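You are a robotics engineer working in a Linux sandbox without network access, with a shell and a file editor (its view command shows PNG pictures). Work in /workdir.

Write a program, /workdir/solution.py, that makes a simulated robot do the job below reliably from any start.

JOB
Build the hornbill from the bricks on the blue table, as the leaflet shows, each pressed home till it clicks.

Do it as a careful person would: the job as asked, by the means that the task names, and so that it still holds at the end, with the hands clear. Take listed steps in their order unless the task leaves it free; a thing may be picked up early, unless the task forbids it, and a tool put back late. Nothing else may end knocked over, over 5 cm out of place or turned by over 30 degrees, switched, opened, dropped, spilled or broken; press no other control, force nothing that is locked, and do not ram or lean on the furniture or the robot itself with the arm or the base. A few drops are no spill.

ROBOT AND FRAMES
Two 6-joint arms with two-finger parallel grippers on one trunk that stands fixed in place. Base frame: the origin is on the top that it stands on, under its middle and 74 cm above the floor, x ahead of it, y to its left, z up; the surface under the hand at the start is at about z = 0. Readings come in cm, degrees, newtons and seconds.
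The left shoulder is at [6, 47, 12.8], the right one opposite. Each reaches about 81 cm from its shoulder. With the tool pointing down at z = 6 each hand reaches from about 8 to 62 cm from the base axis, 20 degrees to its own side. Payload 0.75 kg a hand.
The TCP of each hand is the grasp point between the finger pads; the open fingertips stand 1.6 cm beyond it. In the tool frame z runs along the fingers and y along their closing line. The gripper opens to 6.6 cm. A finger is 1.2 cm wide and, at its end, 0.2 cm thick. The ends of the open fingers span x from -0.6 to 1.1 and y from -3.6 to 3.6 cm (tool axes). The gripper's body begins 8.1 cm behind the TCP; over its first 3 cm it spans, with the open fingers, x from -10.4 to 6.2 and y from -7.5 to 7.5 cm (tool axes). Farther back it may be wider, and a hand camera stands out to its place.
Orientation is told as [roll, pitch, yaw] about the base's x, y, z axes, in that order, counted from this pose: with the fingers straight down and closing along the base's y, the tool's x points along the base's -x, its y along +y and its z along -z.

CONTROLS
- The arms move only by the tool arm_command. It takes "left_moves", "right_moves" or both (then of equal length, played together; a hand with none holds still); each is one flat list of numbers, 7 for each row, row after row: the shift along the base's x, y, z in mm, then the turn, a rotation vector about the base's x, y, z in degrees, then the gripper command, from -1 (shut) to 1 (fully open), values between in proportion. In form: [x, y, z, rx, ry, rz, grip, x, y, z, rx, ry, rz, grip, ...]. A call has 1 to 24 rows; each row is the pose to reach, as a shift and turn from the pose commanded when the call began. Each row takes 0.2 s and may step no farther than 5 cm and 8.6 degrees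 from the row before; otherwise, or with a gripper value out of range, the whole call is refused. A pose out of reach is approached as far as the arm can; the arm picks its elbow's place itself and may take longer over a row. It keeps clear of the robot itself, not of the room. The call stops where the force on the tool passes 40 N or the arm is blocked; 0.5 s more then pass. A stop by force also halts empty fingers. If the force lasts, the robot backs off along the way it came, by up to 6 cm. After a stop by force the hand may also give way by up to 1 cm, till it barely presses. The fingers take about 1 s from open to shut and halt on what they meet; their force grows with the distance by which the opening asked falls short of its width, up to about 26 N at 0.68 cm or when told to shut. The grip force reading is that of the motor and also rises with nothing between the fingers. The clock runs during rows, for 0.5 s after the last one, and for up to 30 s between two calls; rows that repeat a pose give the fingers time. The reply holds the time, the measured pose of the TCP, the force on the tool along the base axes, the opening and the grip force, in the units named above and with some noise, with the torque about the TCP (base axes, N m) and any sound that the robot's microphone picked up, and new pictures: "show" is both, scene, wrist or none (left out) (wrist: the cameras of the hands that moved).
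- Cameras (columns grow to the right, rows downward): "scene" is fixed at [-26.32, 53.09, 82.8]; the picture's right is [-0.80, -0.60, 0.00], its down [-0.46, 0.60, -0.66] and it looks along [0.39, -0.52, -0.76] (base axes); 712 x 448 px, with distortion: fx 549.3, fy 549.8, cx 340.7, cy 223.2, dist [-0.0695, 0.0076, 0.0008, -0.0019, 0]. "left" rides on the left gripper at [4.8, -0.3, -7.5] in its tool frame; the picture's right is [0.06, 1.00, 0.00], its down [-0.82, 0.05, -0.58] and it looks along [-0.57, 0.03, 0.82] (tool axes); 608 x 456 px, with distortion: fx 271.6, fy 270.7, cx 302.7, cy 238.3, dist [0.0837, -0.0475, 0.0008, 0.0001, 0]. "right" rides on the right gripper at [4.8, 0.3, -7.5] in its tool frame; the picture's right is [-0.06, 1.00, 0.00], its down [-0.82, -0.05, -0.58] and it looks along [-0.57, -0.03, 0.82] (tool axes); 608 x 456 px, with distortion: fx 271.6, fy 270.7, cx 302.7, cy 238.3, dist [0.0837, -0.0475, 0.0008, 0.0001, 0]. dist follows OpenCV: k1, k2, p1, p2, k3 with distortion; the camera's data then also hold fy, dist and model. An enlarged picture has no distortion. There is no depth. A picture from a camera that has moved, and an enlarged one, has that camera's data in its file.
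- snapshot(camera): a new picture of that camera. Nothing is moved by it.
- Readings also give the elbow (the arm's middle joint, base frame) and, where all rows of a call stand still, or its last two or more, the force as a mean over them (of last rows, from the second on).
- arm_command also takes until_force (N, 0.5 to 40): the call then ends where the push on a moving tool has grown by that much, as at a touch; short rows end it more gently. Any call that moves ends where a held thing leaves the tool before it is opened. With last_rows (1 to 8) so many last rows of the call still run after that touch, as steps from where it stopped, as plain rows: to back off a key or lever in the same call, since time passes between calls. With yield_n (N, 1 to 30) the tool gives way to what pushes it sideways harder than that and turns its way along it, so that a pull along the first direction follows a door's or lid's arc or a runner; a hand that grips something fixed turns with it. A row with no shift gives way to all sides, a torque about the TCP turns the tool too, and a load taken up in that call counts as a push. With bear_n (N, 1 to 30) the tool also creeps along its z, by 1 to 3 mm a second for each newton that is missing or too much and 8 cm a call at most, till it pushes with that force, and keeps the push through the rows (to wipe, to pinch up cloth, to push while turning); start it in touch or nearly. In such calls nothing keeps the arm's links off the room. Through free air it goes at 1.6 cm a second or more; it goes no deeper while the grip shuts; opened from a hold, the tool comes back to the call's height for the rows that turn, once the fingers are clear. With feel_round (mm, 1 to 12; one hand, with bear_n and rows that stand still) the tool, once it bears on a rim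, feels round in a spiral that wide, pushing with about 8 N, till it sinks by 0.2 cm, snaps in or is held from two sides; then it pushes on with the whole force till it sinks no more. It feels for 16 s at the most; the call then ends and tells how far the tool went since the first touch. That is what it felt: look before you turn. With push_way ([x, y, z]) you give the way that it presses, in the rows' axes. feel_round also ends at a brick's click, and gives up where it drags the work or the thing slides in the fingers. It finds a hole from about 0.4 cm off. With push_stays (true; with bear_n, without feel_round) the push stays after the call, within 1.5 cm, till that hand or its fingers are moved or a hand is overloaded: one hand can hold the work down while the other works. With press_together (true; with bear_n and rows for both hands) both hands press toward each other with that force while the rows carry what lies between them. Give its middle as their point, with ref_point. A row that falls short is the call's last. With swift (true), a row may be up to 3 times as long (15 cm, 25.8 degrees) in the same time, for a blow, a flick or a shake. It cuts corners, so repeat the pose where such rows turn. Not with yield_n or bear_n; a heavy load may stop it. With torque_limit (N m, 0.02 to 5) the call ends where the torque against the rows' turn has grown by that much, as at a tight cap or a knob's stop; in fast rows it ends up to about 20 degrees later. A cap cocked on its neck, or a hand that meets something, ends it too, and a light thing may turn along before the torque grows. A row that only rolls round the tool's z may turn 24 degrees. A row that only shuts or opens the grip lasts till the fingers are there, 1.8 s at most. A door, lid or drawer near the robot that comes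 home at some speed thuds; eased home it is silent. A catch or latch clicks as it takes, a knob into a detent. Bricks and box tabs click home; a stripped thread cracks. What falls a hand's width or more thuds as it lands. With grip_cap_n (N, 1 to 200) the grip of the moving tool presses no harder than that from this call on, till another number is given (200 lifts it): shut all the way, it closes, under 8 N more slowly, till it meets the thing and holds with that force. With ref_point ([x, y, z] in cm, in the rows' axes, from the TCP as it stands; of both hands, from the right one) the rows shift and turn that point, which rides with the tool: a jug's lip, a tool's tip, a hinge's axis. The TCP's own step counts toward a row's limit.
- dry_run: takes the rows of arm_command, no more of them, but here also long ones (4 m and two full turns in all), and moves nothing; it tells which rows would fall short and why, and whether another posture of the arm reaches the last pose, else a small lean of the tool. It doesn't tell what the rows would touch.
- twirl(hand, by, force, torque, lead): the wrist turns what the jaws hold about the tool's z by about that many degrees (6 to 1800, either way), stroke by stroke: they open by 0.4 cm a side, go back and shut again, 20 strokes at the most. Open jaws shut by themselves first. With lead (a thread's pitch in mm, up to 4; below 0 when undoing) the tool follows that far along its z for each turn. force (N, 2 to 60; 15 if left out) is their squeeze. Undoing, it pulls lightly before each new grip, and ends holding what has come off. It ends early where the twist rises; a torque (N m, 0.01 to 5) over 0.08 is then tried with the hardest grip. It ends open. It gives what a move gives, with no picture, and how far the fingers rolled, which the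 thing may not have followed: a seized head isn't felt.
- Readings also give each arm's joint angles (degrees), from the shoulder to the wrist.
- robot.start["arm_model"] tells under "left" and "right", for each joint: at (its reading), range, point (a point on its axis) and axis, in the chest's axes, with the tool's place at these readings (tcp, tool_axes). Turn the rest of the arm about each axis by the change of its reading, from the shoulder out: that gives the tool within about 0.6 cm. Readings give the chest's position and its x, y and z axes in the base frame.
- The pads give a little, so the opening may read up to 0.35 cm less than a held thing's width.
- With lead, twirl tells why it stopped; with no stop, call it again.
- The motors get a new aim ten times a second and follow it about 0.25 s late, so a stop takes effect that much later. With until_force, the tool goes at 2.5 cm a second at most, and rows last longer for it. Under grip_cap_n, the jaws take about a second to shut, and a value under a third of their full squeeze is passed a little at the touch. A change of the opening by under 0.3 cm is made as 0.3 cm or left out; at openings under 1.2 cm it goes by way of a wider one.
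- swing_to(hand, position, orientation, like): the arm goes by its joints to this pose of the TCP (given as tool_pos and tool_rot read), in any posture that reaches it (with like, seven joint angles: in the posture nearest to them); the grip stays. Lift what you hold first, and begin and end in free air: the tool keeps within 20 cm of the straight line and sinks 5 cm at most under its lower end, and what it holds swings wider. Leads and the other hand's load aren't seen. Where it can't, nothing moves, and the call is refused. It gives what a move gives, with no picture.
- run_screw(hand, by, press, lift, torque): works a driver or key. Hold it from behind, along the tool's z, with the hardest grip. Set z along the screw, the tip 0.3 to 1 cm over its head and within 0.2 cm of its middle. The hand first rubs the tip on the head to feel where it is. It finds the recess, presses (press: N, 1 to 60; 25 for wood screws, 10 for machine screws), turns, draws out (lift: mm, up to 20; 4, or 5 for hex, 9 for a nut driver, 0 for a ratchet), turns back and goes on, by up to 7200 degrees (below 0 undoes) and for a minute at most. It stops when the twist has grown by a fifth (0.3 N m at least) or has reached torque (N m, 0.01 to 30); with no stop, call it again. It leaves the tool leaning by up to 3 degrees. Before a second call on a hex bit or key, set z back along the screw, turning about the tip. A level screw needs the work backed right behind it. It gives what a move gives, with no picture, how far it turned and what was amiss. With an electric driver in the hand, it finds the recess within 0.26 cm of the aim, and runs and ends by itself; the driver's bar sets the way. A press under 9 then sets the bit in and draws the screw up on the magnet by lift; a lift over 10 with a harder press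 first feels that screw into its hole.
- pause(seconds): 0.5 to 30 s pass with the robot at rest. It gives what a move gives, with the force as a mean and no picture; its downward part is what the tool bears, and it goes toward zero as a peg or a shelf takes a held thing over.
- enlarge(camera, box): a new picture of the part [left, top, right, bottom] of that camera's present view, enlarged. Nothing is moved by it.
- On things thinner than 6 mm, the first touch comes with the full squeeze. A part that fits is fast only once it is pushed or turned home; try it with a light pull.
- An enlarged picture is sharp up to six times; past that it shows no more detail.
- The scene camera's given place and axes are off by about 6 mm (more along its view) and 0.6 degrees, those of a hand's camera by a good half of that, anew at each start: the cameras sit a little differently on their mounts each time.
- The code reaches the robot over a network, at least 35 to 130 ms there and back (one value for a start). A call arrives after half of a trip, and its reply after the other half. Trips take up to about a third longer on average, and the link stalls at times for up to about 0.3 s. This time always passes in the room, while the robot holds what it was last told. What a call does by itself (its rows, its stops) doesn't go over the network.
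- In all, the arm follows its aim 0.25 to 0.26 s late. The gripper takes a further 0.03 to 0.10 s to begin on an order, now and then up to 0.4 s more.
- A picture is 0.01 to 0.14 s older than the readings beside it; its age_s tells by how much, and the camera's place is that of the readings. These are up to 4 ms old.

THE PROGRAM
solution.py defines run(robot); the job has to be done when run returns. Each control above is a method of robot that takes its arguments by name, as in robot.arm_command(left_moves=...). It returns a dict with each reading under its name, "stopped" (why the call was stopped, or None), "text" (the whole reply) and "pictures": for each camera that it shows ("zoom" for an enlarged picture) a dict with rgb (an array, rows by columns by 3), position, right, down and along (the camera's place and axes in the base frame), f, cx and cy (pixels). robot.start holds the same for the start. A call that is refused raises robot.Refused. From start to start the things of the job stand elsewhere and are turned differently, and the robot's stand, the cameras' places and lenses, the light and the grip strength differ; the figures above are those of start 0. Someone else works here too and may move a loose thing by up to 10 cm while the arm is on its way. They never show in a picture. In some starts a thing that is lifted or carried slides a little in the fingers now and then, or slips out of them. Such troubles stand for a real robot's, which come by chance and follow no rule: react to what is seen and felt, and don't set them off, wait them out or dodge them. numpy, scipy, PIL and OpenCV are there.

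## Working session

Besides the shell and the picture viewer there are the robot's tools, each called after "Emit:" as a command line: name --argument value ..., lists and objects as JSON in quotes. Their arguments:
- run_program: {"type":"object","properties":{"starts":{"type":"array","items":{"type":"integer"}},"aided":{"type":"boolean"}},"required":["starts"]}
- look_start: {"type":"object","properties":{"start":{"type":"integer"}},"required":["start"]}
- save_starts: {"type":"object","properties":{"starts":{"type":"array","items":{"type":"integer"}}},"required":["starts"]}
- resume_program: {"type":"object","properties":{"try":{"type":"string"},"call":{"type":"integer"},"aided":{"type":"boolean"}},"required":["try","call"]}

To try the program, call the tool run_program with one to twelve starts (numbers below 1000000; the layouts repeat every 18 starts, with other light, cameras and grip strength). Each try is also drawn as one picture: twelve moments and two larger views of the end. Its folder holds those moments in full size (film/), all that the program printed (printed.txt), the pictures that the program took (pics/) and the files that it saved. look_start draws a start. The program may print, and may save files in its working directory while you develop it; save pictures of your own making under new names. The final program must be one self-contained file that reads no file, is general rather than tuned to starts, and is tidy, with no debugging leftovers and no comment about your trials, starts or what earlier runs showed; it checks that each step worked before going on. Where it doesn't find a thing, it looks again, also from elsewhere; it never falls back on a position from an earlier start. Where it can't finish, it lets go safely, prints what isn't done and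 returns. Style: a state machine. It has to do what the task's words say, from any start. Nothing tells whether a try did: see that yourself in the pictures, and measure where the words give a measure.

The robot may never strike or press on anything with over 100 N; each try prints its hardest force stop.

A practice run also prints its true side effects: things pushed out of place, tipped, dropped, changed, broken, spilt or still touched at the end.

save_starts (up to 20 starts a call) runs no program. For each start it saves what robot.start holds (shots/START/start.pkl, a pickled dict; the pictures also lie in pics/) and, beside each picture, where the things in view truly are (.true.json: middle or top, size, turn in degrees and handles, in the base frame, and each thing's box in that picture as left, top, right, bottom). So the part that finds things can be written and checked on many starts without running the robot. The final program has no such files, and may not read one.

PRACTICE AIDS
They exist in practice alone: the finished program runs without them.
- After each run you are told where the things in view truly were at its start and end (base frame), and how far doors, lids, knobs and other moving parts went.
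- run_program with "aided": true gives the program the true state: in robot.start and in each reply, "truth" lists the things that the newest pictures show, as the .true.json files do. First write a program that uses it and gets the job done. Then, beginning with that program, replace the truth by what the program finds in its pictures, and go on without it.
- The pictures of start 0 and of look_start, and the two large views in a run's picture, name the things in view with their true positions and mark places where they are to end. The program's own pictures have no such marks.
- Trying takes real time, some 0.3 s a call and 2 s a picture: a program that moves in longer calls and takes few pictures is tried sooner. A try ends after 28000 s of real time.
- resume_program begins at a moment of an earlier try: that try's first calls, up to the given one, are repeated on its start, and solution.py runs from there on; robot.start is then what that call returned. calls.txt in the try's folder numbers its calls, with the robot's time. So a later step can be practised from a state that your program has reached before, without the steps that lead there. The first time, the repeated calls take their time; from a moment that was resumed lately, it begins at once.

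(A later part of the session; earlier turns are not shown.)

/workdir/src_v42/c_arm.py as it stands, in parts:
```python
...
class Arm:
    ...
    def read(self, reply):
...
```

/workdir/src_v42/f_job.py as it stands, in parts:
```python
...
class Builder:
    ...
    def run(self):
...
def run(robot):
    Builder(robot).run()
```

Emit:
run_program --starts '[155,156,157,158,159,160,161,162,163,164,165,166]'

```text
start 155: the program ran to its end; ended at 773 s after 528 calls; force stops 0; side effects: none; picture: runs/042_start155/film.png
truly, at the start (base frame, cm): green base plate middle [27.4, 9.2, 0.5], turned 6.0 degrees; brown two-by-four brick middle [18.4, -21.5, 1.2], turned -105.0 degrees; white two-by-two sloped brick middle [30.6, 22.3, 1.2], turned 41.0 degrees; white two-by-three brick middle [45.7, -25.6, 1.2], turned -27.0 degrees; black two-by-two sloped brick middle [30.3, 45.2, 1.2], turned -80.0 degrees; black two-by-two brick middle [5.6, 12.9, 1.2], turned -15.0 degrees; black two-by-two sloped brick middle [30.4, -0.8, 1.2], turned -6.0 degrees; black two-by-two brick middle [18.5, -13.5, 1.2], turned -151.0 degrees; yellow two-by-three sloped brick middle [33.8, -19.4, 1.2], turned -56.0 degrees; red two-by-two sloped brick middle [17.2, 31.3, 1.2], turned -45.0 degrees; leaflet middle [53.9, 0.4, 13.3], turned -86.0 degrees
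truly, at the end (base frame, cm): green base plate middle [26.6, 11.6, 0.5], turned 0.0 degrees; brown two-by-four brick middle [26.6, 11.6, 1.8], turned -180.0 degrees; white two-by-two sloped brick middle [21.8, 11.6, 1.8], turned -180.0 degrees; white two-by-three brick middle [27.4, 11.6, 3.7], turned -180.0 degrees; black two-by-two sloped brick middle [23.4, 11.6, 3.7], turned -180.0 degrees; black two-by-two brick middle [28.2, 11.6, 5.7], turned 180.0 degrees; black two-by-two sloped brick middle [25.0, 11.6, 5.7], turned -180.0 degrees; black two-by-two brick middle [26.6, 11.6, 7.6], turned 90.0 degrees; yellow two-by-three sloped brick middle [30.6, 11.6, 7.6], turned 0.0 degrees; red two-by-two sloped brick middle [28.2, 11.6, 9.5], turned 180.0 degrees
The hornbill is built.
real 772 cpu 61 strokes 39 halts 0

start 156: the program ran to its end; ended at 846 s after 626 calls; force stops 1, the hardest at 46 N; side effects: none; picture: runs/042_start156/film.png
truly, at the start (base frame, cm): green base plate middle [16.5, 20.6, 0.5], turned -78.0 degrees; brown two-by-four brick middle [34.1, -29.0, 1.2], turned -100.0 degrees; white two-by-two sloped brick middle [36.0, -1.6, 1.2], turned -97.0 degrees; white two-by-three brick middle [8.1, -14.1, 1.2], turned 55.0 degrees; black two-by-two sloped brick middle [32.4, 26.2, 1.2], turned -109.0 degrees; black two-by-two brick middle [14.7, 4.5, 1.2], turned 164.0 degrees; black two-by-two sloped brick middle [21.7, 1.7, 1.2], turned 17.0 degrees; black two-by-two brick middle [11.9, -34.8, 1.2], turned 7.0 degrees; yellow two-by-three sloped brick middle [23.2, -28.0, 1.2], turned 35.0 degrees; red two-by-two sloped brick middle [15.8, -11.6, 1.2], turned -149.0 degrees; leaflet middle [52.2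, -13.0, 13.3], turned -91.0 degrees
truly, at the end (base frame, cm): green base plate middle [18.3, 11.4, 0.5], turned -100.0 degrees; brown two-by-four brick middle [18.3, 11.4, 1.8], turned -100.0 degrees; white two-by-two sloped brick middle [17.4, 6.7, 1.8], turned -100.0 degrees; white two-by-three brick middle [18.4, 12.2, 3.7], turned 80.0 degrees; black two-by-two sloped brick middle [18.0, 9.8, 5.7], turned -100.0 degrees; black two-by-two brick middle [18.6, 13.0, 5.7], turned -10.0 degrees; black two-by-two sloped brick middle [17.7, 8.2, 3.7], turned -100.0 degrees; black two-by-two brick middle [18.3, 11.4, 7.6], turned -100.0 degrees; yellow two-by-three sloped brick middle [19.0, 15.3, 7.6], turned 79.0 degrees; red two-by-two sloped brick middle [18.6, 13.0, 9.5], turned -100.0 degrees
The hornbill is built.
real 896 cpu 81 strokes 50 halts 1

start 157: the program ran to its end; ended at 724 s after 494 calls; force stops 0; side effects: none; picture: runs/042_start157/film.png
truly, at the start (base frame, cm): green base plate middle [31.7, -4.4, 0.5], turned 176.0 degrees; brown two-by-four brick middle [15.1, -26.3, 1.2], turned 121.0 degrees; white two-by-two sloped brick middle [14.4, 13.9, 1.2], turned 9.0 degrees; white two-by-three brick middle [18.4, -8.8, 1.2], turned -90.0 degrees; black two-by-two sloped brick middle [19.9, 0.2, 1.2], turned 161.0 degrees; black two-by-two brick middle [24.2, 9.7, 1.2], turned -2.0 degrees; black two-by-two sloped brick middle [14.9, 22.7, 1.2], turned -6.0 degrees; black two-by-two brick middle [26.5, -21.4, 1.2], turned 174.0 degrees; yellow two-by-three sloped brick middle [9.3, -13.8, 1.2], turned -24.0 degrees; red two-by-two sloped brick middle [11.4, 4.3, 1.2], turned -26.0 degrees; leaflet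 middle [57.1, -17.4, 13.3], turned -92.0 degrees
truly, at the end (base frame, cm): green base plate middle [30.5, -6.2, 0.5], turned 177.0 degrees; brown two-by-four brick middle [30.5, -6.2, 1.8], turned -2.0 degrees; white two-by-two sloped brick middle [25.7, -6.0, 1.8], turned 177.0 degrees; white two-by-three brick middle [31.3, -6.2, 3.7], turned 178.0 degrees; black two-by-two sloped brick middle [27.3, -6.0, 3.7], turned 178.0 degrees; black two-by-two brick middle [30.5, -6.2, 7.6], turned 178.0 degrees; black two-by-two sloped brick middle [28.9, -6.1, 5.7], turned 178.0 degrees; black two-by-two brick middle [32.1, -6.2, 5.7], turned 88.0 degrees; yellow two-by-three sloped brick middle [34.5, -6.3, 7.6], turned -2.0 degrees; red two-by-two sloped brick middle [32.1, -6.2, 9.5], turned 178.0 degrees
The hornbill is built.
real 756 cpu 78 strokes 39 halts 0

start 158: the program ran to its end; ended at 781 s after 543 calls; force stops 0; side effects: none; picture: runs/042_start158/film.png
truly, at the start (base frame, cm): green base plate middle [38.3, 12.4, 0.5], turned -166.0 degrees; brown two-by-four brick middle [10.3, -23.8, 1.2], turned 89.0 degrees; white two-by-two sloped brick middle [24.1, -7.7, 1.2], turned -70.0 degrees; white two-by-three brick middle [27.7, -28.2, 1.2], turned -25.0 degrees; black two-by-two sloped brick middle [31.7, 43.8, 1.2], turned 113.0 degrees; black two-by-two brick middle [40.3, 23.8, 1.2], turned -99.0 degrees; black two-by-two sloped brick middle [15.7, 21.0, 1.2], turned -43.0 degrees; black two-by-two brick middle [16.7, -7.7, 1.2], turned 163.0 degrees; yellow two-by-three sloped brick middle [27.7, -20.1, 1.2], turned -47.0 degrees; red two-by-two sloped brick middle [16.1, 14.0, 1.2], turned 112.0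 degrees; leaflet middle [60.0, 6.3, 13.3], turned -95.0 degrees
truly, at the end (base frame, cm): green base plate middle [36.0, 15.1, 0.5], turned -168.0 degrees; brown two-by-four brick middle [36.0, 15.1, 1.8], turned 12.0 degrees; white two-by-two sloped brick middle [31.4, 14.0, 1.8], turned -168.0 degrees; white two-by-three brick middle [36.8, 15.2, 3.7], turned -168.0 degrees; black two-by-two sloped brick middle [32.9, 14.4, 3.7], turned -168.0 degrees; black two-by-two brick middle [37.6, 15.4, 5.7], turned -168.0 degrees; black two-by-two sloped brick middle [34.5, 14.7, 5.7], turned -168.0 degrees; black two-by-two brick middle [36.0, 15.1, 7.6], turned 102.0 degrees; yellow two-by-three sloped brick middle [40.0, 15.9, 7.6], turned 12.0 degrees; red two-by-two sloped brick middle [37.6, 15.4, 9.5], turned -168.0 degrees
The hornbill is built.
real 779 cpu 60 strokes 48 halts 0

start 159: the program ran to its end; ended at 789 s after 541 calls; force stops 0; side effects: none; picture: runs/042_start159/film.png
truly, at the start (base frame, cm): green base plate middle [31.3, 0.2, 0.5], turned -100.0 degrees; brown two-by-four brick middle [35.6, -42.8, 1.2], turned -118.0 degrees; white two-by-two sloped brick middle [21.1, 4.2, 1.2], turned -114.0 degrees; white two-by-three brick middle [26.9, -39.9, 1.2], turned 175.0 degrees; black two-by-two sloped brick middle [23.6, 22.2, 1.2], turned -107.0 degrees; black two-by-two brick middle [14.7, 9.7, 1.2], turned -98.0 degrees; black two-by-two sloped brick middle [25.8, 13.5, 1.2], turned -167.0 degrees; black two-by-two brick middle [21.8, -16.5, 1.2], turned -32.0 degrees; yellow two-by-three sloped brick middle [16.3, -10.1, 1.2], turned 156.0 degrees; red two-by-two sloped brick middle [41.7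, 10.3, 1.2], turned -140.0 degrees; leaflet middle [53.1, -19.8, 13.3], turned -97.0 degrees
truly, at the end (base frame, cm): green base plate middle [27.8, 5.8, 0.5], turned -102.0 degrees; brown two-by-four brick middle [27.8, 5.8, 1.8], turned -102.0 degrees; white two-by-two sloped brick middle [26.8, 1.1, 1.8], turned -102.0 degrees; white two-by-three brick middle [27.9, 6.6, 3.7], turned -102.0 degrees; black two-by-two sloped brick middle [27.1, 2.7, 3.7], turned -102.0 degrees; black two-by-two brick middle [28.1, 7.4, 5.7], turned 168.0 degrees; black two-by-two sloped brick middle [27.4, 4.2, 5.7], turned -102.0 degrees; black two-by-two brick middle [27.8, 5.8, 7.6], turned 168.0 degrees; yellow two-by-three sloped brick middle [28.6, 9.7, 7.6], turned 78.0 degrees; red two-by-two sloped brick middle [28.1, 7.4, 9.5], turned -102.0 degrees
The hornbill is built.
real 799 cpu 71 strokes 48 halts 0

start 160: the program ran to its end; ended at 855 s after 609 calls; force stops 0; side effects: none; picture: runs/042_start160/film.png
truly, at the start (base frame, cm): green base plate middle [14.6, -9.8, 0.5], turned 116.0 degrees; brown two-by-four brick middle [24.7, -29.9, 1.2], turned -22.0 degrees; white two-by-two sloped brick middle [8.5, 3.1, 1.2], turned 82.0 degrees; white two-by-three brick middle [2.3, -31.6, 1.2], turned -86.0 degrees; black two-by-two sloped brick middle [1.6, 20.2, 1.2], turned 104.0 degrees; black two-by-two brick middle [13.3, 27.3, 1.2], turned 128.0 degrees; black two-by-two sloped brick middle [27.1, 3.0, 1.2], turned -117.0 degrees; black two-by-two brick middle [27.5, -6.5, 1.2], turned 170.0 degrees; yellow two-by-three sloped brick middle [0.7, -24.6, 1.2], turned 126.0 degrees; red two-by-two sloped brick middle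 [5.1, 28.6, 1.2], turned -144.0 degrees; leaflet middle [48.0, -8.9, 13.3], turned -103.0 degrees
truly, at the end (base frame, cm): green base plate middle [14.2, -12.5, 0.5], turned 119.0 degrees; brown two-by-four brick middle [14.2, -12.5, 1.8], turned -61.0 degrees; white two-by-two sloped brick middle [16.5, -16.7, 1.8], turned -61.0 degrees; white two-by-three brick middle [13.8, -11.8, 3.7], turned -61.0 degrees; black two-by-two sloped brick middle [15.8, -15.3, 3.7], turned -61.0 degrees; black two-by-two brick middle [14.2, -12.5, 7.6], turned 29.0 degrees; black two-by-two sloped brick middle [15.0, -13.9, 5.7], turned -61.0 degrees; black two-by-two brick middle [13.4, -11.1, 5.7], turned -151.0 degrees; yellow two-by-three sloped brick middle [12.2, -9.0, 7.6], turned 119.0 degrees; red two-by-two sloped brick middle [13.4, -11.1, 9.5], turned -61.0 degrees
The hornbill is built.
real 892 cpu 82 strokes 50 halts 0

start 161: the program ran to its end; ended at 896 s after 646 calls; force stops 0; side effects: none; picture: runs/042_start161/film.png
truly, at the start (base frame, cm): green base plate middle [30.5, -4.0, 0.5], turned -45.0 degrees; brown two-by-four brick middle [18.4, -33.0, 1.2], turned -101.0 degrees; white two-by-two sloped brick middle [7.6, 3.9, 1.2], turned -104.0 degrees; white two-by-three brick middle [29.9, -19.1, 1.2], turned 11.0 degrees; black two-by-two sloped brick middle [29.7, 16.3, 1.2], turned -173.0 degrees; black two-by-two brick middle [11.1, 30.9, 1.2], turned -47.0 degrees; black two-by-two sloped brick middle [3.7, 9.5, 1.2], turned -66.0 degrees; black two-by-two brick middle [24.5, -33.0, 1.2], turned -138.0 degrees; yellow two-by-three sloped brick middle [3.5, -20.9, 1.2], turned -65.0 degrees; red two-by-two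 sloped brick middle [19.4, 7.2, 1.2], turned 97.0 degrees; leaflet middle [53.8, -6.5, 13.3], turned -95.0 degrees
truly, at the end (base frame, cm): green base plate middle [28.9, -7.3, 0.5], turned -44.0 degrees; brown two-by-four brick middle [28.9, -7.3, 1.8], turned -44.0 degrees; white two-by-two sloped brick middle [32.3, -10.6, 1.8], turned -44.0 degrees; white two-by-three brick middle [28.3, -6.7, 3.7], turned 136.0 degrees; black two-by-two sloped brick middle [31.2, -9.5, 3.7], turned -44.0 degrees; black two-by-two brick middle [28.9, -7.3, 7.6], turned -134.0 degrees; black two-by-two sloped brick middle [30.0, -8.4, 5.7], turned -44.0 degrees; black two-by-two brick middle [27.7, -6.2, 5.7], turned -44.0 degrees; yellow two-by-three sloped brick middle [26.0, -4.5, 7.6], turned 136.0 degrees; red two-by-two sloped brick middle [27.7, -6.2, 9.5], turned -44.0 degrees
The hornbill is built.
real 900 cpu 100 strokes 47 halts 0

start 162: the program ran to its end; ended at 603 s after 415 calls; force stops 0; side effects: none; picture: runs/042_start162/film.png
truly, at the start (base frame, cm): green base plate middle [28.7, -2.1, 0.5], turned -145.0 degrees; brown two-by-four brick middle [38.6, -30.2, 1.2], turned -21.0 degrees; white two-by-two sloped brick middle [1.9, -10.5, 1.2], turned -38.0 degrees; white two-by-three brick middle [12.4, -9.3, 1.2], turned -148.0 degrees; black two-by-two sloped brick middle [9.3, 9.8, 1.2], turned -13.0 degrees; black two-by-two brick middle [2.1, 28.0, 1.2], turned 93.0 degrees; black two-by-two sloped brick middle [20.7, 30.6, 1.2], turned 0.0 degrees; black two-by-two brick middle [22.6, -25.5, 1.2], turned 52.0 degrees; yellow two-by-three sloped brick middle [28.3, 13.9, 1.2], turned -34.0 degrees; red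 two-by-two sloped brick middle [17.3, 1.5, 1.2], turned -65.0 degrees; leaflet middle [55.6, -4.7, 13.3], turned -90.0 degrees
truly, at the end (base frame, cm): green base plate middle [28.0, -1.2, 0.5], turned -146.0 degrees; brown two-by-four brick middle [28.0, -1.2, 1.8], turned -146.0 degrees; white two-by-two sloped brick middle [24.0, -3.9, 1.8], turned -146.0 degrees; white two-by-three brick middle [28.6, -0.8, 3.7], turned -146.0 degrees; black two-by-two sloped brick middle [26.7, -2.1, 5.7], turned -146.0 degrees; black two-by-two brick middle [28.0, -1.2, 7.6], turned -56.0 degrees; black two-by-two sloped brick middle [25.3, -3.0, 3.7], turned -146.0 degrees; black two-by-two brick middle [29.3, -0.3, 5.7], turned 34.0 degrees; yellow two-by-three sloped brick middle [31.3, 1.0, 7.6], turned 34.0 degrees; red two-by-two sloped brick middle [29.3, -0.3, 9.5], turned -146.0 degrees
The hornbill is built.
real 653 cpu 58 strokes 41 halts 0

start 163: the program ran to its end; ended at 772 s after 513 calls; force stops 0; side effects: none; picture: runs/042_start163/film.png
truly, at the start (base frame, cm): green base plate middle [13.9, 6.8, 0.5], turned 102.0 degrees; brown two-by-four brick middle [22.2, 23.3, 1.2], turned -127.0 degrees; white two-by-two sloped brick middle [11.4, -31.8, 1.2], turned -163.0 degrees; white two-by-three brick middle [9.4, 18.9, 1.2], turned 134.0 degrees; black two-by-two sloped brick middle [33.9, -1.9, 1.2], turned -150.0 degrees; black two-by-two brick middle [16.8, -26.4, 1.2], turned 176.0 degrees; black two-by-two sloped brick middle [11.7, -20.7, 1.2], turned 10.0 degrees; black two-by-two brick middle [18.1, -12.5, 1.2], turned -133.0 degrees; yellow two-by-three sloped brick middle [14.1, 31.3, 1.2], turned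 -25.0 degrees; red two-by-two sloped brick middle [6.7, -11.5, 1.2], turned 49.0 degrees
truly, at the end (base frame, cm): green base plate middle [13.5, 6.4, 0.5], turned 102.0 degrees; brown two-by-four brick middle [13.5, 6.4, 1.8], turned 102.0 degrees; white two-by-two sloped brick middle [14.6, 1.8, 1.8], turned -77.0 degrees; white two-by-three brick middle [13.4, 7.2, 3.7], turned -78.0 degrees; black two-by-two sloped brick middle [13.9, 4.9, 5.7], turned -77.0 degrees; black two-by-two brick middle [13.2, 8.0, 5.7], turned -168.0 degrees; black two-by-two sloped brick middle [14.2, 3.3, 3.7], turned -77.0 degrees; black two-by-two brick middle [13.5, 6.4, 7.6], turned 102.0 degrees; yellow two-by-three sloped brick middle [12.6, 10.3, 7.6], turned 102.0 degrees; red two-by-two sloped brick middle [13.1, 8.0, 9.5], turned -78.0 degrees
The hornbill is built.
real 760 cpu 55 strokes 41 halts 0

start 164: the program ran to its end; ended at 696 s after 463 calls; force stops 0; side effects: none; picture: runs/042_start164/film.png
truly, at the start (base frame, cm): green base plate middle [16.0, 3.5, 0.5], turned -17.0 degrees; brown two-by-four brick middle [36.9, -30.4, 1.2], turned 65.0 degrees; white two-by-two sloped brick middle [28.5, 4.2, 1.2], turned 105.0 degrees; white two-by-three brick middle [4.4, -11.1, 1.2], turned 144.0 degrees; black two-by-two sloped brick middle [27.3, 18.8, 1.2], turned 77.0 degrees; black two-by-two brick middle [33.1, 13.9, 1.2], turned -66.0 degrees; black two-by-two sloped brick middle [27.4, -4.6, 1.2], turned 38.0 degrees; black two-by-two brick middle [34.5, -10.5, 1.2], turned -108.0 degrees; yellow two-by-three sloped brick middle [18.7, -21.2, 1.2], turned 89.0 degrees; red two-by-two sloped brick middle [9.3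, 19.7, 1.2], turned 140.0 degrees; leaflet middle [53.6, -14.6, 13.3], turned -91.0 degrees
truly, at the end (base frame, cm): green base plate middle [15.8, 4.3, 0.5], turned -17.0 degrees; brown two-by-four brick middle [15.8, 4.3, 1.8], turned -17.0 degrees; white two-by-two sloped brick middle [20.4, 3.0, 1.8], turned -17.0 degrees; black two-by-two sloped brick middle [17.3, 3.9, 5.7], turned -17.0 degrees; black two-by-two brick middle [15.8, 4.3, 7.6], turned -107.0 degrees; black two-by-two sloped brick middle [18.8, 3.4, 3.7], turned -17.0 degrees; black two-by-two brick middle [14.2, 4.8, 5.7], turned -17.0 degrees; yellow two-by-three sloped brick middle [11.9, 5.5, 7.6], turned 164.0 degrees; red two-by-two sloped brick middle [14.2, 4.8, 9.5], turned -16.0 degrees
The hornbill is built.
real 725 cpu 70 strokes 49 halts 0

start 165: the program ran to its end; ended at 808 s after 605 calls; force stops 0; side effects: none; picture: runs/042_start165/film.png
truly, at the start (base frame, cm): green base plate middle [19.3, 4.5, 0.5], turned 37.0 degrees; brown two-by-four brick middle [14.0, -22.7, 1.2], turned -155.0 degrees; white two-by-two sloped brick middle [8.4, -6.8, 1.2], turned -141.0 degrees; white two-by-three brick middle [24.7, -7.7, 1.2], turned 99.0 degrees; black two-by-two sloped brick middle [4.9, 34.1, 1.2], turned 54.0 degrees; black two-by-two brick middle [7.1, 9.4, 1.2], turned 59.0 degrees; black two-by-two sloped brick middle [34.1, 16.4, 1.2], turned -147.0 degrees; yellow two-by-three sloped brick middle [18.6, -32.3, 1.2], turned 48.0 degrees; red two-by-two sloped brick middle [-1.8, 11.7, 1.2], turned 72.0 degrees; leaflet middle [45.8, -10.6, 13.3], turned -86.0 degrees
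truly, at the end (base frame, cm): green base plate middle [18.1, 5.7, 0.5], turned 36.0 degrees; brown two-by-four brick middle [18.1, 5.7, 1.8], turned -144.0 degrees; white two-by-two sloped brick middle [14.3, 2.8, 1.8], turned -144.0 degrees; white two-by-three brick middle [18.8, 6.2, 3.7], turned 36.0 degrees; black two-by-two sloped brick middle [16.9, 4.7, 5.7], turned -144.0 degrees; black two-by-two brick middle [19.4, 6.6, 5.7], turned 36.0 degrees; black two-by-two sloped brick middle [15.6, 3.8, 3.7], turned -144.0 degrees; black two-by-two brick middle [18.1, 5.7, 7.6], turned -54.0 degrees; yellow two-by-three sloped brick middle [21.4, 8.1, 7.6], turned 36.0 degrees; red two-by-two sloped brick middle [19.4, 6.6, 9.5], turned -144.0 degrees
The hornbill is built.
real 861 cpu 94 strokes 41 halts 0

start 166: the program ran to its end; ended at 682 s after 523 calls; force stops 0; side effects: none; picture: runs/042_start166/film.png
truly, at the start (base frame, cm): green base plate middle [22.9, -11.5, 0.5], turned -110.0 degrees; brown two-by-four brick middle [33.6, -15.6, 1.2], turned 72.0 degrees; white two-by-two sloped brick middle [29.8, 1.0, 1.2], turned -139.0 degrees; white two-by-three brick middle [27.7, -40.0, 1.2], turned 31.0 degrees; black two-by-two sloped brick middle [19.0, 11.2, 1.2], turned 5.0 degrees; black two-by-two brick middle [22.1, 2.0, 1.2], turned 145.0 degrees; black two-by-two sloped brick middle [30.4, 12.0, 1.2], turned -51.0 degrees; black two-by-two brick middle [21.6, -33.0, 1.2], turned -25.0 degrees; yellow two-by-three sloped brick middle [5.1, -11.1, 1.2], turned 15.0 degrees; red two-by-two sloped brick middle [8.0, 26.3, 1.2], turned 12.0 degrees; leaflet middle [50.2, -4.7, 13.3], turned -90.0 degrees
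truly, at the end (base frame, cm): green base plate middle [20.3, -13.2, 0.5], turned -111.0 degrees; brown two-by-four brick middle [20.3, -13.2, 1.8], turned 69.0 degrees; white two-by-two sloped brick middle [18.6, -17.7, 1.8], turned -111.0 degrees; white two-by-three brick middle [20.6, -12.4, 3.7], turned 69.0 degrees; black two-by-two sloped brick middle [19.2, -16.2, 3.7], turned -111.0 degrees; black two-by-two brick middle [20.3, -13.2, 7.6], turned 159.0 degrees; black two-by-two sloped brick middle [19.8, -14.7, 5.7], turned -111.0 degrees; black two-by-two brick middle [20.9, -11.7, 5.7], turned -21.0 degrees; yellow two-by-three sloped brick middle [21.7, -9.4, 7.6], turned 69.0 degrees; red two-by-two sloped brick middle [20.9, -11.7, 9.5], turned -111.0 degrees
The hornbill is built.
real 746 cpu 60 strokes 42 halts 0
```

```bash
cd /workdir && cat > dev/odd.py <<'E'
"""odd.py RUN: the steps of a run that went otherwise than plainly"""
import sys,glob,re,subprocess
for d in sorted(glob.glob(f'/workdir/runs/{int(sys.argv[1]):03d}_start*')):
    s=d.split('start')[-1]
    out=subprocess.run(['python','/workdir/dev/sum.py',sys.argv[1],s],capture_output=True,text=True).stdout.splitlines()
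    for l in out:
        odd=any(k in l for k in('HALT','DROP','back_off','!','view_brick','recover','WALL','INWAY','TIP','Trace')) or l.count('SURV')>(1 if 'step 1:' in l else 0) or l.count('TAMP')>1 or '........' in l or l.count('fit')>2 or l.count('app')>3
        if odd: print(s,l[:330])
    L=open(d+'/log.txt').read().splitlines()
    low=[l.split()[0]+':'+l.split()[1]+l.split()[2] for l in L if len(l.split())>2 and l.split()[1] in('sight','hold') and float(l.split()[2])<0.62]
    if low: print(s,'low',' '.join(low[:12]))
E
python dev/odd.py 42
```

```text
155 [324] step 7: <bla2x2b/R 4.80> app gr PUT@341 <bla2x2b/L 0.80> app gr app SURV@370 app gr fit... pr. H0.84/-0.07 NOCLICK TAMP@412 click30 H0.85/-0.73
155 low 361:sight0.04 370:sight0.04
156 [324] step 6: <bla2x2s/L 0.50> app gr fit........... pr. H0.45/1.09 NOCLICK H0.67/-1.65 NOCLICK DROP@375 vm view_seat gr fit. back_off PUT@394 HALT@398(row 3 (left hand): the force on the tool passed its limit at) REC@398
156 low 153:hold0.58 361:hold0.61 393:sight0.24 402:sight0.00 404:sight0.00
157 low 77:hold0.58 81:hold0.58 87:hold0.59 237:sight0.05 429:hold0.61 431:hold0.61 433:hold0.58 436:hold0.54
159 [75] step 2: <whi2x2s/L 1.66> vm app gr app SURV@103 app gr fit... pr click15. H0.81/0.47 TAMP@142 click30 H0.80/0.41
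159 [344] step 7: <bla2x2b/R 4.80> app gr PUT@363 <bla2x2b/L 0.80> app gr fit... pr. fit..... pr click20. ! pop@418 H0.82/-0.74 NOCLICK TAMP@420 click30 H0.80/-0.77
159 low 92:sight0.03 103:sight0.03
160 [139] step 2: <whi2x2s/L 7.06> app gr PUT@156 <whi2x2s/R 0.95> app gr fit........ pr. H0.83/0.77 NOCLICK TAMP@209 click30 H0.85/0.08
160 low 265:sight0.05
161 [135] step 2: <whi2x2s/L 7.77> app <whi2x2s/R 5.04> app <whi2x2s/L 7.96> app gr PUT@177 <whi2x2s/R 0.80> app gr fit..... pr click15. H0.80/0.10 TAMP@226 click30 H0.81/0.07
161 [383] step 6: <bla2x2s/L 5.54> app SURV@396 app gr PUT@440 <bla2x2s/R 0.80> app gr fit... pr click15. H0.86/-1.07 TAMP@480 click30 H0.89/-0.60
161 low 396:sight0.04
163 low 170:hold0.61
164 [246] step 6: <bla2x2s/L 1.06> vm app gr fit. back_off PUT@273 vm app gr fit... pr. H0.86/-0.41 NOCLICK TAMP@312 click30 H0.85/-0.79
```

```bash
cd /workdir && python dev/sum.py 42 156 | sed -n 6,7p; awk '$1>=338 && $1<=470' runs/042_start156/log.txt | cut -c1-170 | grep -v "learn\|seen scene"; python dev/replay.py 42/156 v/a.png 5 380 341-412
```

```text
[324] step 6: <bla2x2s/L 0.50> app gr fit........... pr. H0.45/1.09 NOCLICK H0.67/-1.65 NOCLICK DROP@375 vm view_seat gr fit. back_off PUT@394 HALT@398(row 3 (left hand): the force on the tool passed its limit at) REC@398
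[404] step 7: <bla2x2b/R 6.73> app gr PUT@426 <bla2x2b/L 0.80> vm app gr fit.... pr. H0.72/-0.30 NOCLICK TAMP@475 click30 H0.71/-0.83
 338   gap 3.06
 340   hold 0.87 [-0.02 0.00 0.01 0.26 -0.17 1.66] [0.05 -0.00 0.74]
 340 state deliver left 5
 340 state fit_on left 5
 343   hold 0.82 [-0.00 0.00 0.01 -0.12 0.24 -0.10] [0.05 -0.01 0.75]
 343   sight 0.71 [0.27 -0.20 0.27 -0.12 -0.56 0.00]
 343   MISS [9.24 -1.16 36.10] [0.21 0.51 -0.45] F [0.70 -0.20 2.60] lag [0.75 -3.22 -1.04]
 345   hold 0.82 [-0.01 0.00 0.01 -0.01 -0.10 0.04] [0.04 -0.01 0.76]
 345   sight 0.74 [-0.00 0.01 -0.04 -0.08 -0.05 -0.04]
 345   MISS [3.56 3.03 8.74] [0.60 0.11 0.75] F [0.00 -1.80 2.70] lag [2.56 2.97 -0.62]
 347   hold 0.79 [-0.05 -0.03 -0.02 0.67 -1.33 0.10] [0.01 0.01 0.74]
 347   sight 0.75 [-0.01 0.02 0.00 -0.11 -0.04 0.14]
 347   MISS [0.61 0.98 3.74] [-0.67 -1.34 -0.31] F [-0.10 -0.40 9.90] lag [1.19 -0.28 1.64]
 349   hold 0.77 [-0.04 -0.03 -0.02 0.90 -1.24 0.35] [-0.02 0.04 0.72]
 349   sight 0.76 [-0.09 0.24 -0.01 0.05 0.11 0.40]
 349   MISS [1.52 -0.49 3.51] [-0.78 -0.85 -0.64] F [0.00 0.30 3.10] lag [-0.62 0.61 1.13]
 351   hold 0.77 [0.01 0.00 -0.02 0.04 -0.04 -0.10] [-0.01 0.04 0.70]
 351   sight 0.74 [-0.05 0.34 -0.03 -0.06 0.05 -0.02]
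 351   MISS [1.39 -0.58 4.21] [-0.06 -0.43 -0.04] F [-0.30 -1.20 1.90] lag [-0.79 1.38 1.73]
 353   hold 0.72 [-0.00 -0.01 -0.00 0.26 -0.12 0.02] [-0.02 0.04 0.70]
 353   sight 0.72 [-0.04 0.25 -0.01 0.05 -0.04 -0.21]
 353   MISS [1.20 0.01 4.87] [-0.18 -0.19 0.06] F [-1.80 2.50 8.30] lag [-0.18 0.72 2.74]
 355   hold 0.82 [0.06 0.06 0.07 -1.32 2.10 -0.60] [0.02 0.00 0.76]
 355   sight 0.73 [0.00 0.18 0.01 -0.01 0.07 0.52]
 355   MISS [2.17 0.07 3.84] [1.28 1.64 0.16] F [-1.70 2.00 17.60] lag [0.19 -1.54 2.56]
 357   hold 0.76 [-0.04 -0.03 -0.04 0.80 -1.29 0.46] [-0.00 0.03 0.73]
 357   sight 0.75 [-0.04 0.23 -0.02 -0.03 -0.15 0.17]
 357   MISS [0.80 0.61 4.16] [-0.82 -1.03 -0.58] F [-1.40 2.30 16.30] lag [0.52 1.38 1.66]
 359   hold 0.67 [-0.06 -0.05 -0.06 1.08 -1.79 0.34] [-0.04 0.06 0.67]
 359   sight 0.72 [-0.06 0.41 0.01 0.05 0.12 0.56]
 359   MISS [1.79 -0.88 3.21] [-0.96 -1.71 -0.79] F [-2.00 1.90 9.60] lag [-0.49 2.19 0.72]
 361   hold 0.61 [-0.08 0.06 -0.04 -1.04 -2.33 -0.91] [-0.09 0.02 0.64]
 361   sight 0.73 [0.08 0.38 0.00 0.07 -0.02 0.77]
 361   MISS [2.56 -0.28 2.89] [1.42 -2.36 0.05] F [-0.70 0.80 11.20] lag [0.48 1.34 0.50]
 363   hold 0.71 [0.18 0.04 0.12 -1.31 5.37 -0.09] [0.03 -0.01 0.75]
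 363   sight 0.78 [-0.09 0.32 -0.01 -0.02 0.22 0.07]
 363   MISS [0.55 0.06 1.86] [1.18 5.48 0.04] F [-2.10 0.00 8.70] lag [-0.53 0.06 0.82]
 363 state press left 5
 364   push 10 [0.70 -0.20 10.00] 0.16 
 365   push 15 [0.90 -1.90 13.90] 0.15 
 366   push 20 [1.10 -1.20 16.60] 0.13 
 367   push 25 [1.50 -0.80 19.30] 0.13 
 368   push 29 [1.70 0.00 23.80] 0.11 
 370   hold 0.69 [-0.02 0.00 0.01 0.06 -0.51 -0.23] [0.02 -0.01 0.76]
 370   sight 0.78 [-0.06 0.01 -0.01 0.07 -0.07 -0.13]
 370   MISS [0.64 0.06 1.09] [0.76 5.01 0.01] F [0.90 0.70 3.70] lag [-0.66 0.12 0.01]
 370 state release left 5
 372 state inspect left 5
 373   sight 0.65 [-0.03 0.06 0.02 -0.11 0.08 -0.04]
 373   row 0.51
 373   HOME 0.45 [0.64 0.06 1.09] [0.76 5.01 0.01] False
 375   sight 0.65 [-0.02 0.09 0.03 -0.09 0.06 -0.05]
 375   row 0.51
 375   HOME 0.67 [1.79 -0.08 -1.65] [-0.08 2.36 -0.11] False
 375 state dropped left 5
 377 state view_model left 5
 380 seen left green base plate [0.00 0.00 0.00] 0.55 [15.11 24.66 -0.07] 98.62 0.51
 380 state view_seat left 5
 381   ON SEAT 0.87 [2.54 -0.01 -0.43] [0.92 3.97 0.05]
 381 state choose left 5
 382 plan black 2x2 slope left 0.85 [-68.55 25.91 5.20 -12.79 4.06 -0.31]   
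 382 state grasp left 5
 385   sight 0.67 [0.07 0.17 0.17 0.60 -0.03 0.00]
 385   row 0.38
 385   off [-0.15 -0.33 -2.95]
 387   sight 0.77 [-0.02 0.04 -0.02 0.43 -0.03 0.18]
 387   off [-0.02 0.16 -0.05]
 388   gap 3.07
 390   hold 0.68 [-0.03 0.01 0.03 0.30 -0.05 -2.66] [-0.20 -0.01 0.69]
 390 state deliver left 5
 390 state fit_on left 5
 393   hold 0.68 [0.00 -0.00 -0.01 0.03 0.04 0.06] [-0.20 -0.00 0.68]
 393   sight 0.24 [0.52 -0.04 0.33 1.12 0.65 1.72]
 393   row 0.20
 393   MISS [10.43 -1.41 40.41] [-0.12 -0.50 0.15] F [0.60 -4.60 -0.10] lag [-1.01 -2.57 0.32]
 393 state back_off left 5
 394 state put_down left 5
 394 spot cost 0.02
 397   hold 0.64 [-0.02 -0.02 -0.00 0.35 -0.42 0.24] [-0.21 0.01 0.68]
 398    >> ['heard: click', 'stopped in row 3 (left hand): the force on the tool passed its limit at 46 N (the readings are from after the stop); the commanded pose is no
 398 HALT stopped in row 3 (left hand): the force on the tool passed its limit at 46 N (the readings are from after the stop); the commanded pose is now the measured one
 398 state recover left 5
 399 state release left 5
 401 state inspect left 5
 402   sight 0.00 [-0.00 0.00 -0.00 0.00 0.00 -0.00]
 402   row 0.00
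 404   sight 0.00 [0.00 -0.00 -0.00 -0.00 -0.00 0.00]
 404   row 0.00
 404 state choose left 6
 409 plan black 2x2 brick right 6.73 [66.96 12.22 0.75 30.04 -27.79 -3.41]   
 409 state approach right 6
 414 seen right black 2x2 brick [0.00 0.00 0.00] 0.81 [10.64 -35.41 -0.25] 7.71 0.80
 414 state choose right 6
 416 plan black 2x2 brick right 5.72 [67.84 12.58 0.75 29.87 -27.75 -3.76]   
 416 state grasp right 6
 419   sight 0.92 [0.07 0.08 0.03 -0.78 1.29 -0.92]
 419   off [0.24 0.04 -3.08]
 421   sight 0.93 [0.04 0.07 0.03 0.78 0.14 -0.39]
 421   off [-0.09 0.22 0.20]
 423   sight 0.92 [0.03 0.01 -0.02 0.35 -0.09 0.02]
 423   off [0.01 0.11 0.02]
 424   gap 3.07
 426   hold 0.92 [0.01 0.00 0.00 -0.19 0.08 -1.00] [-0.00 -0.07 0.70]
 426 state deliver right 6
 426 state put_down right 6
 426 spot cost 0.25
 430   hold 0.90 [-0.00 -0.03 0.01 0.72 0.09 0.44] [-0.02 -0.07 0.71]
 432   down 1.49 [0.80 -2.20 18.60]
 435 state choose right 6
 439 plan black 2x2 brick left 0.80 [-76.07 46.42 0.75 -33.40 0.00 0.00]   
 439 state view_model left 6
 444 seen left green base plate [0.00 0.00 0.00] 0.70 [17.58 10.62 0.02] 78.51 0.43
 444 state choose left 6
 445 plan black 2x2 brick left 1.24 [-76.07 46.42 0.75 -33.40 0.00 0.00]   
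 445 state approach left 6
 448 seen left black 2x2 brick [0.00 0.00 0.00] 0.76 [16.60 1.61 0.14] 67.18 0.75
 448 state choose left 6
 449 plan black 2x2 brick left 0.67 [-76.74 46.61 0.75 -36.08 0.00 0.00]   
 449 state grasp left 6
 452   sight 0.81 [-0.01 -0.09 0.00 -0.23 -0.47 0.23]
 452   off [-0.22 0.13 -3.35]
 454   sight 0.79 [-0.07 -0.01 -0.02 0.25 -0.14 0.03]
 454   off [0.38 0.26 -0.05]
 456   sight 0.80 [0.02 -0.01 0.02 -0.17 0.08 0.02]
 456   off [0.06 -0.11 0.10]
 457   gap 3.04
 459   hold 0.77 [-0.06 0.01 0.03 -0.25 -0.23 -0.02] [-0.13 -0.01 0.60]
 459 state deliver left 6
 459 state fit_on left 6
 462   hold 0.77 [-0.00 0.01 0.00 -0.15 0.03 -0.09] [-0.13 -0.01 0.60]
 462   sight 0.69 [0.62 0.17 -0.01 0.32 -0.28 -0.06]
 462   row 0.59
 462   MISS [5.71 -3.48 43.72] [0.33 -1.32 0.14] F [1.40 -5.20 0.00] lag [1.05 -3.66 3.51]
 464   hold 0.76 [0.01 -0.00 0.00 0.03 0.24 -0.06] [-0.13 -0.01 0.61]
 464   sight 0.71 [-0.02 -0.02 -0.01 0.24 -0.02 0.04]
 464   MISS [-1.88 -0.69 10.14] [0.32 0.38 0.27] F [-0.10 -1.00 2.10] lag [-0.57 1.32 1.07]
 466   hold 0.74 [-0.01 -0.00 -0.00 0.02 -0.18 0.07] [-0.13 -0.01 0.61]
 466   sight 0.72 [0.03 -0.10 -0.00 -0.10 0.03 -0.01]
 466   MISS [-1.07 -0.84 3.86] [-0.10 -0.49 -0.39] F [0.70 0.90 6.30] lag [-0.18 0.42 1.82]
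 468   hold 0.72 [-0.01 -0.00 -0.00 0.01 -0.28 -0.07] [-0.14 -0.01 0.60]
 468   sight 0.69 [-0.02 -0.02 -0.01 0.11 0.03 -0.16]
 468   row 0.51
 468   MISS [0.32 -0.08 3.08] [-0.15 -0.26 0.05] F [1.00 -0.40 5.50] lag [-0.28 -0.57 0.98]
 468 state press left 6
 469   push 10 [-0.40 0.30 8.50] 0.27 
 470   push 15 [-1.20 -1.80 12.80] 0.01 
```

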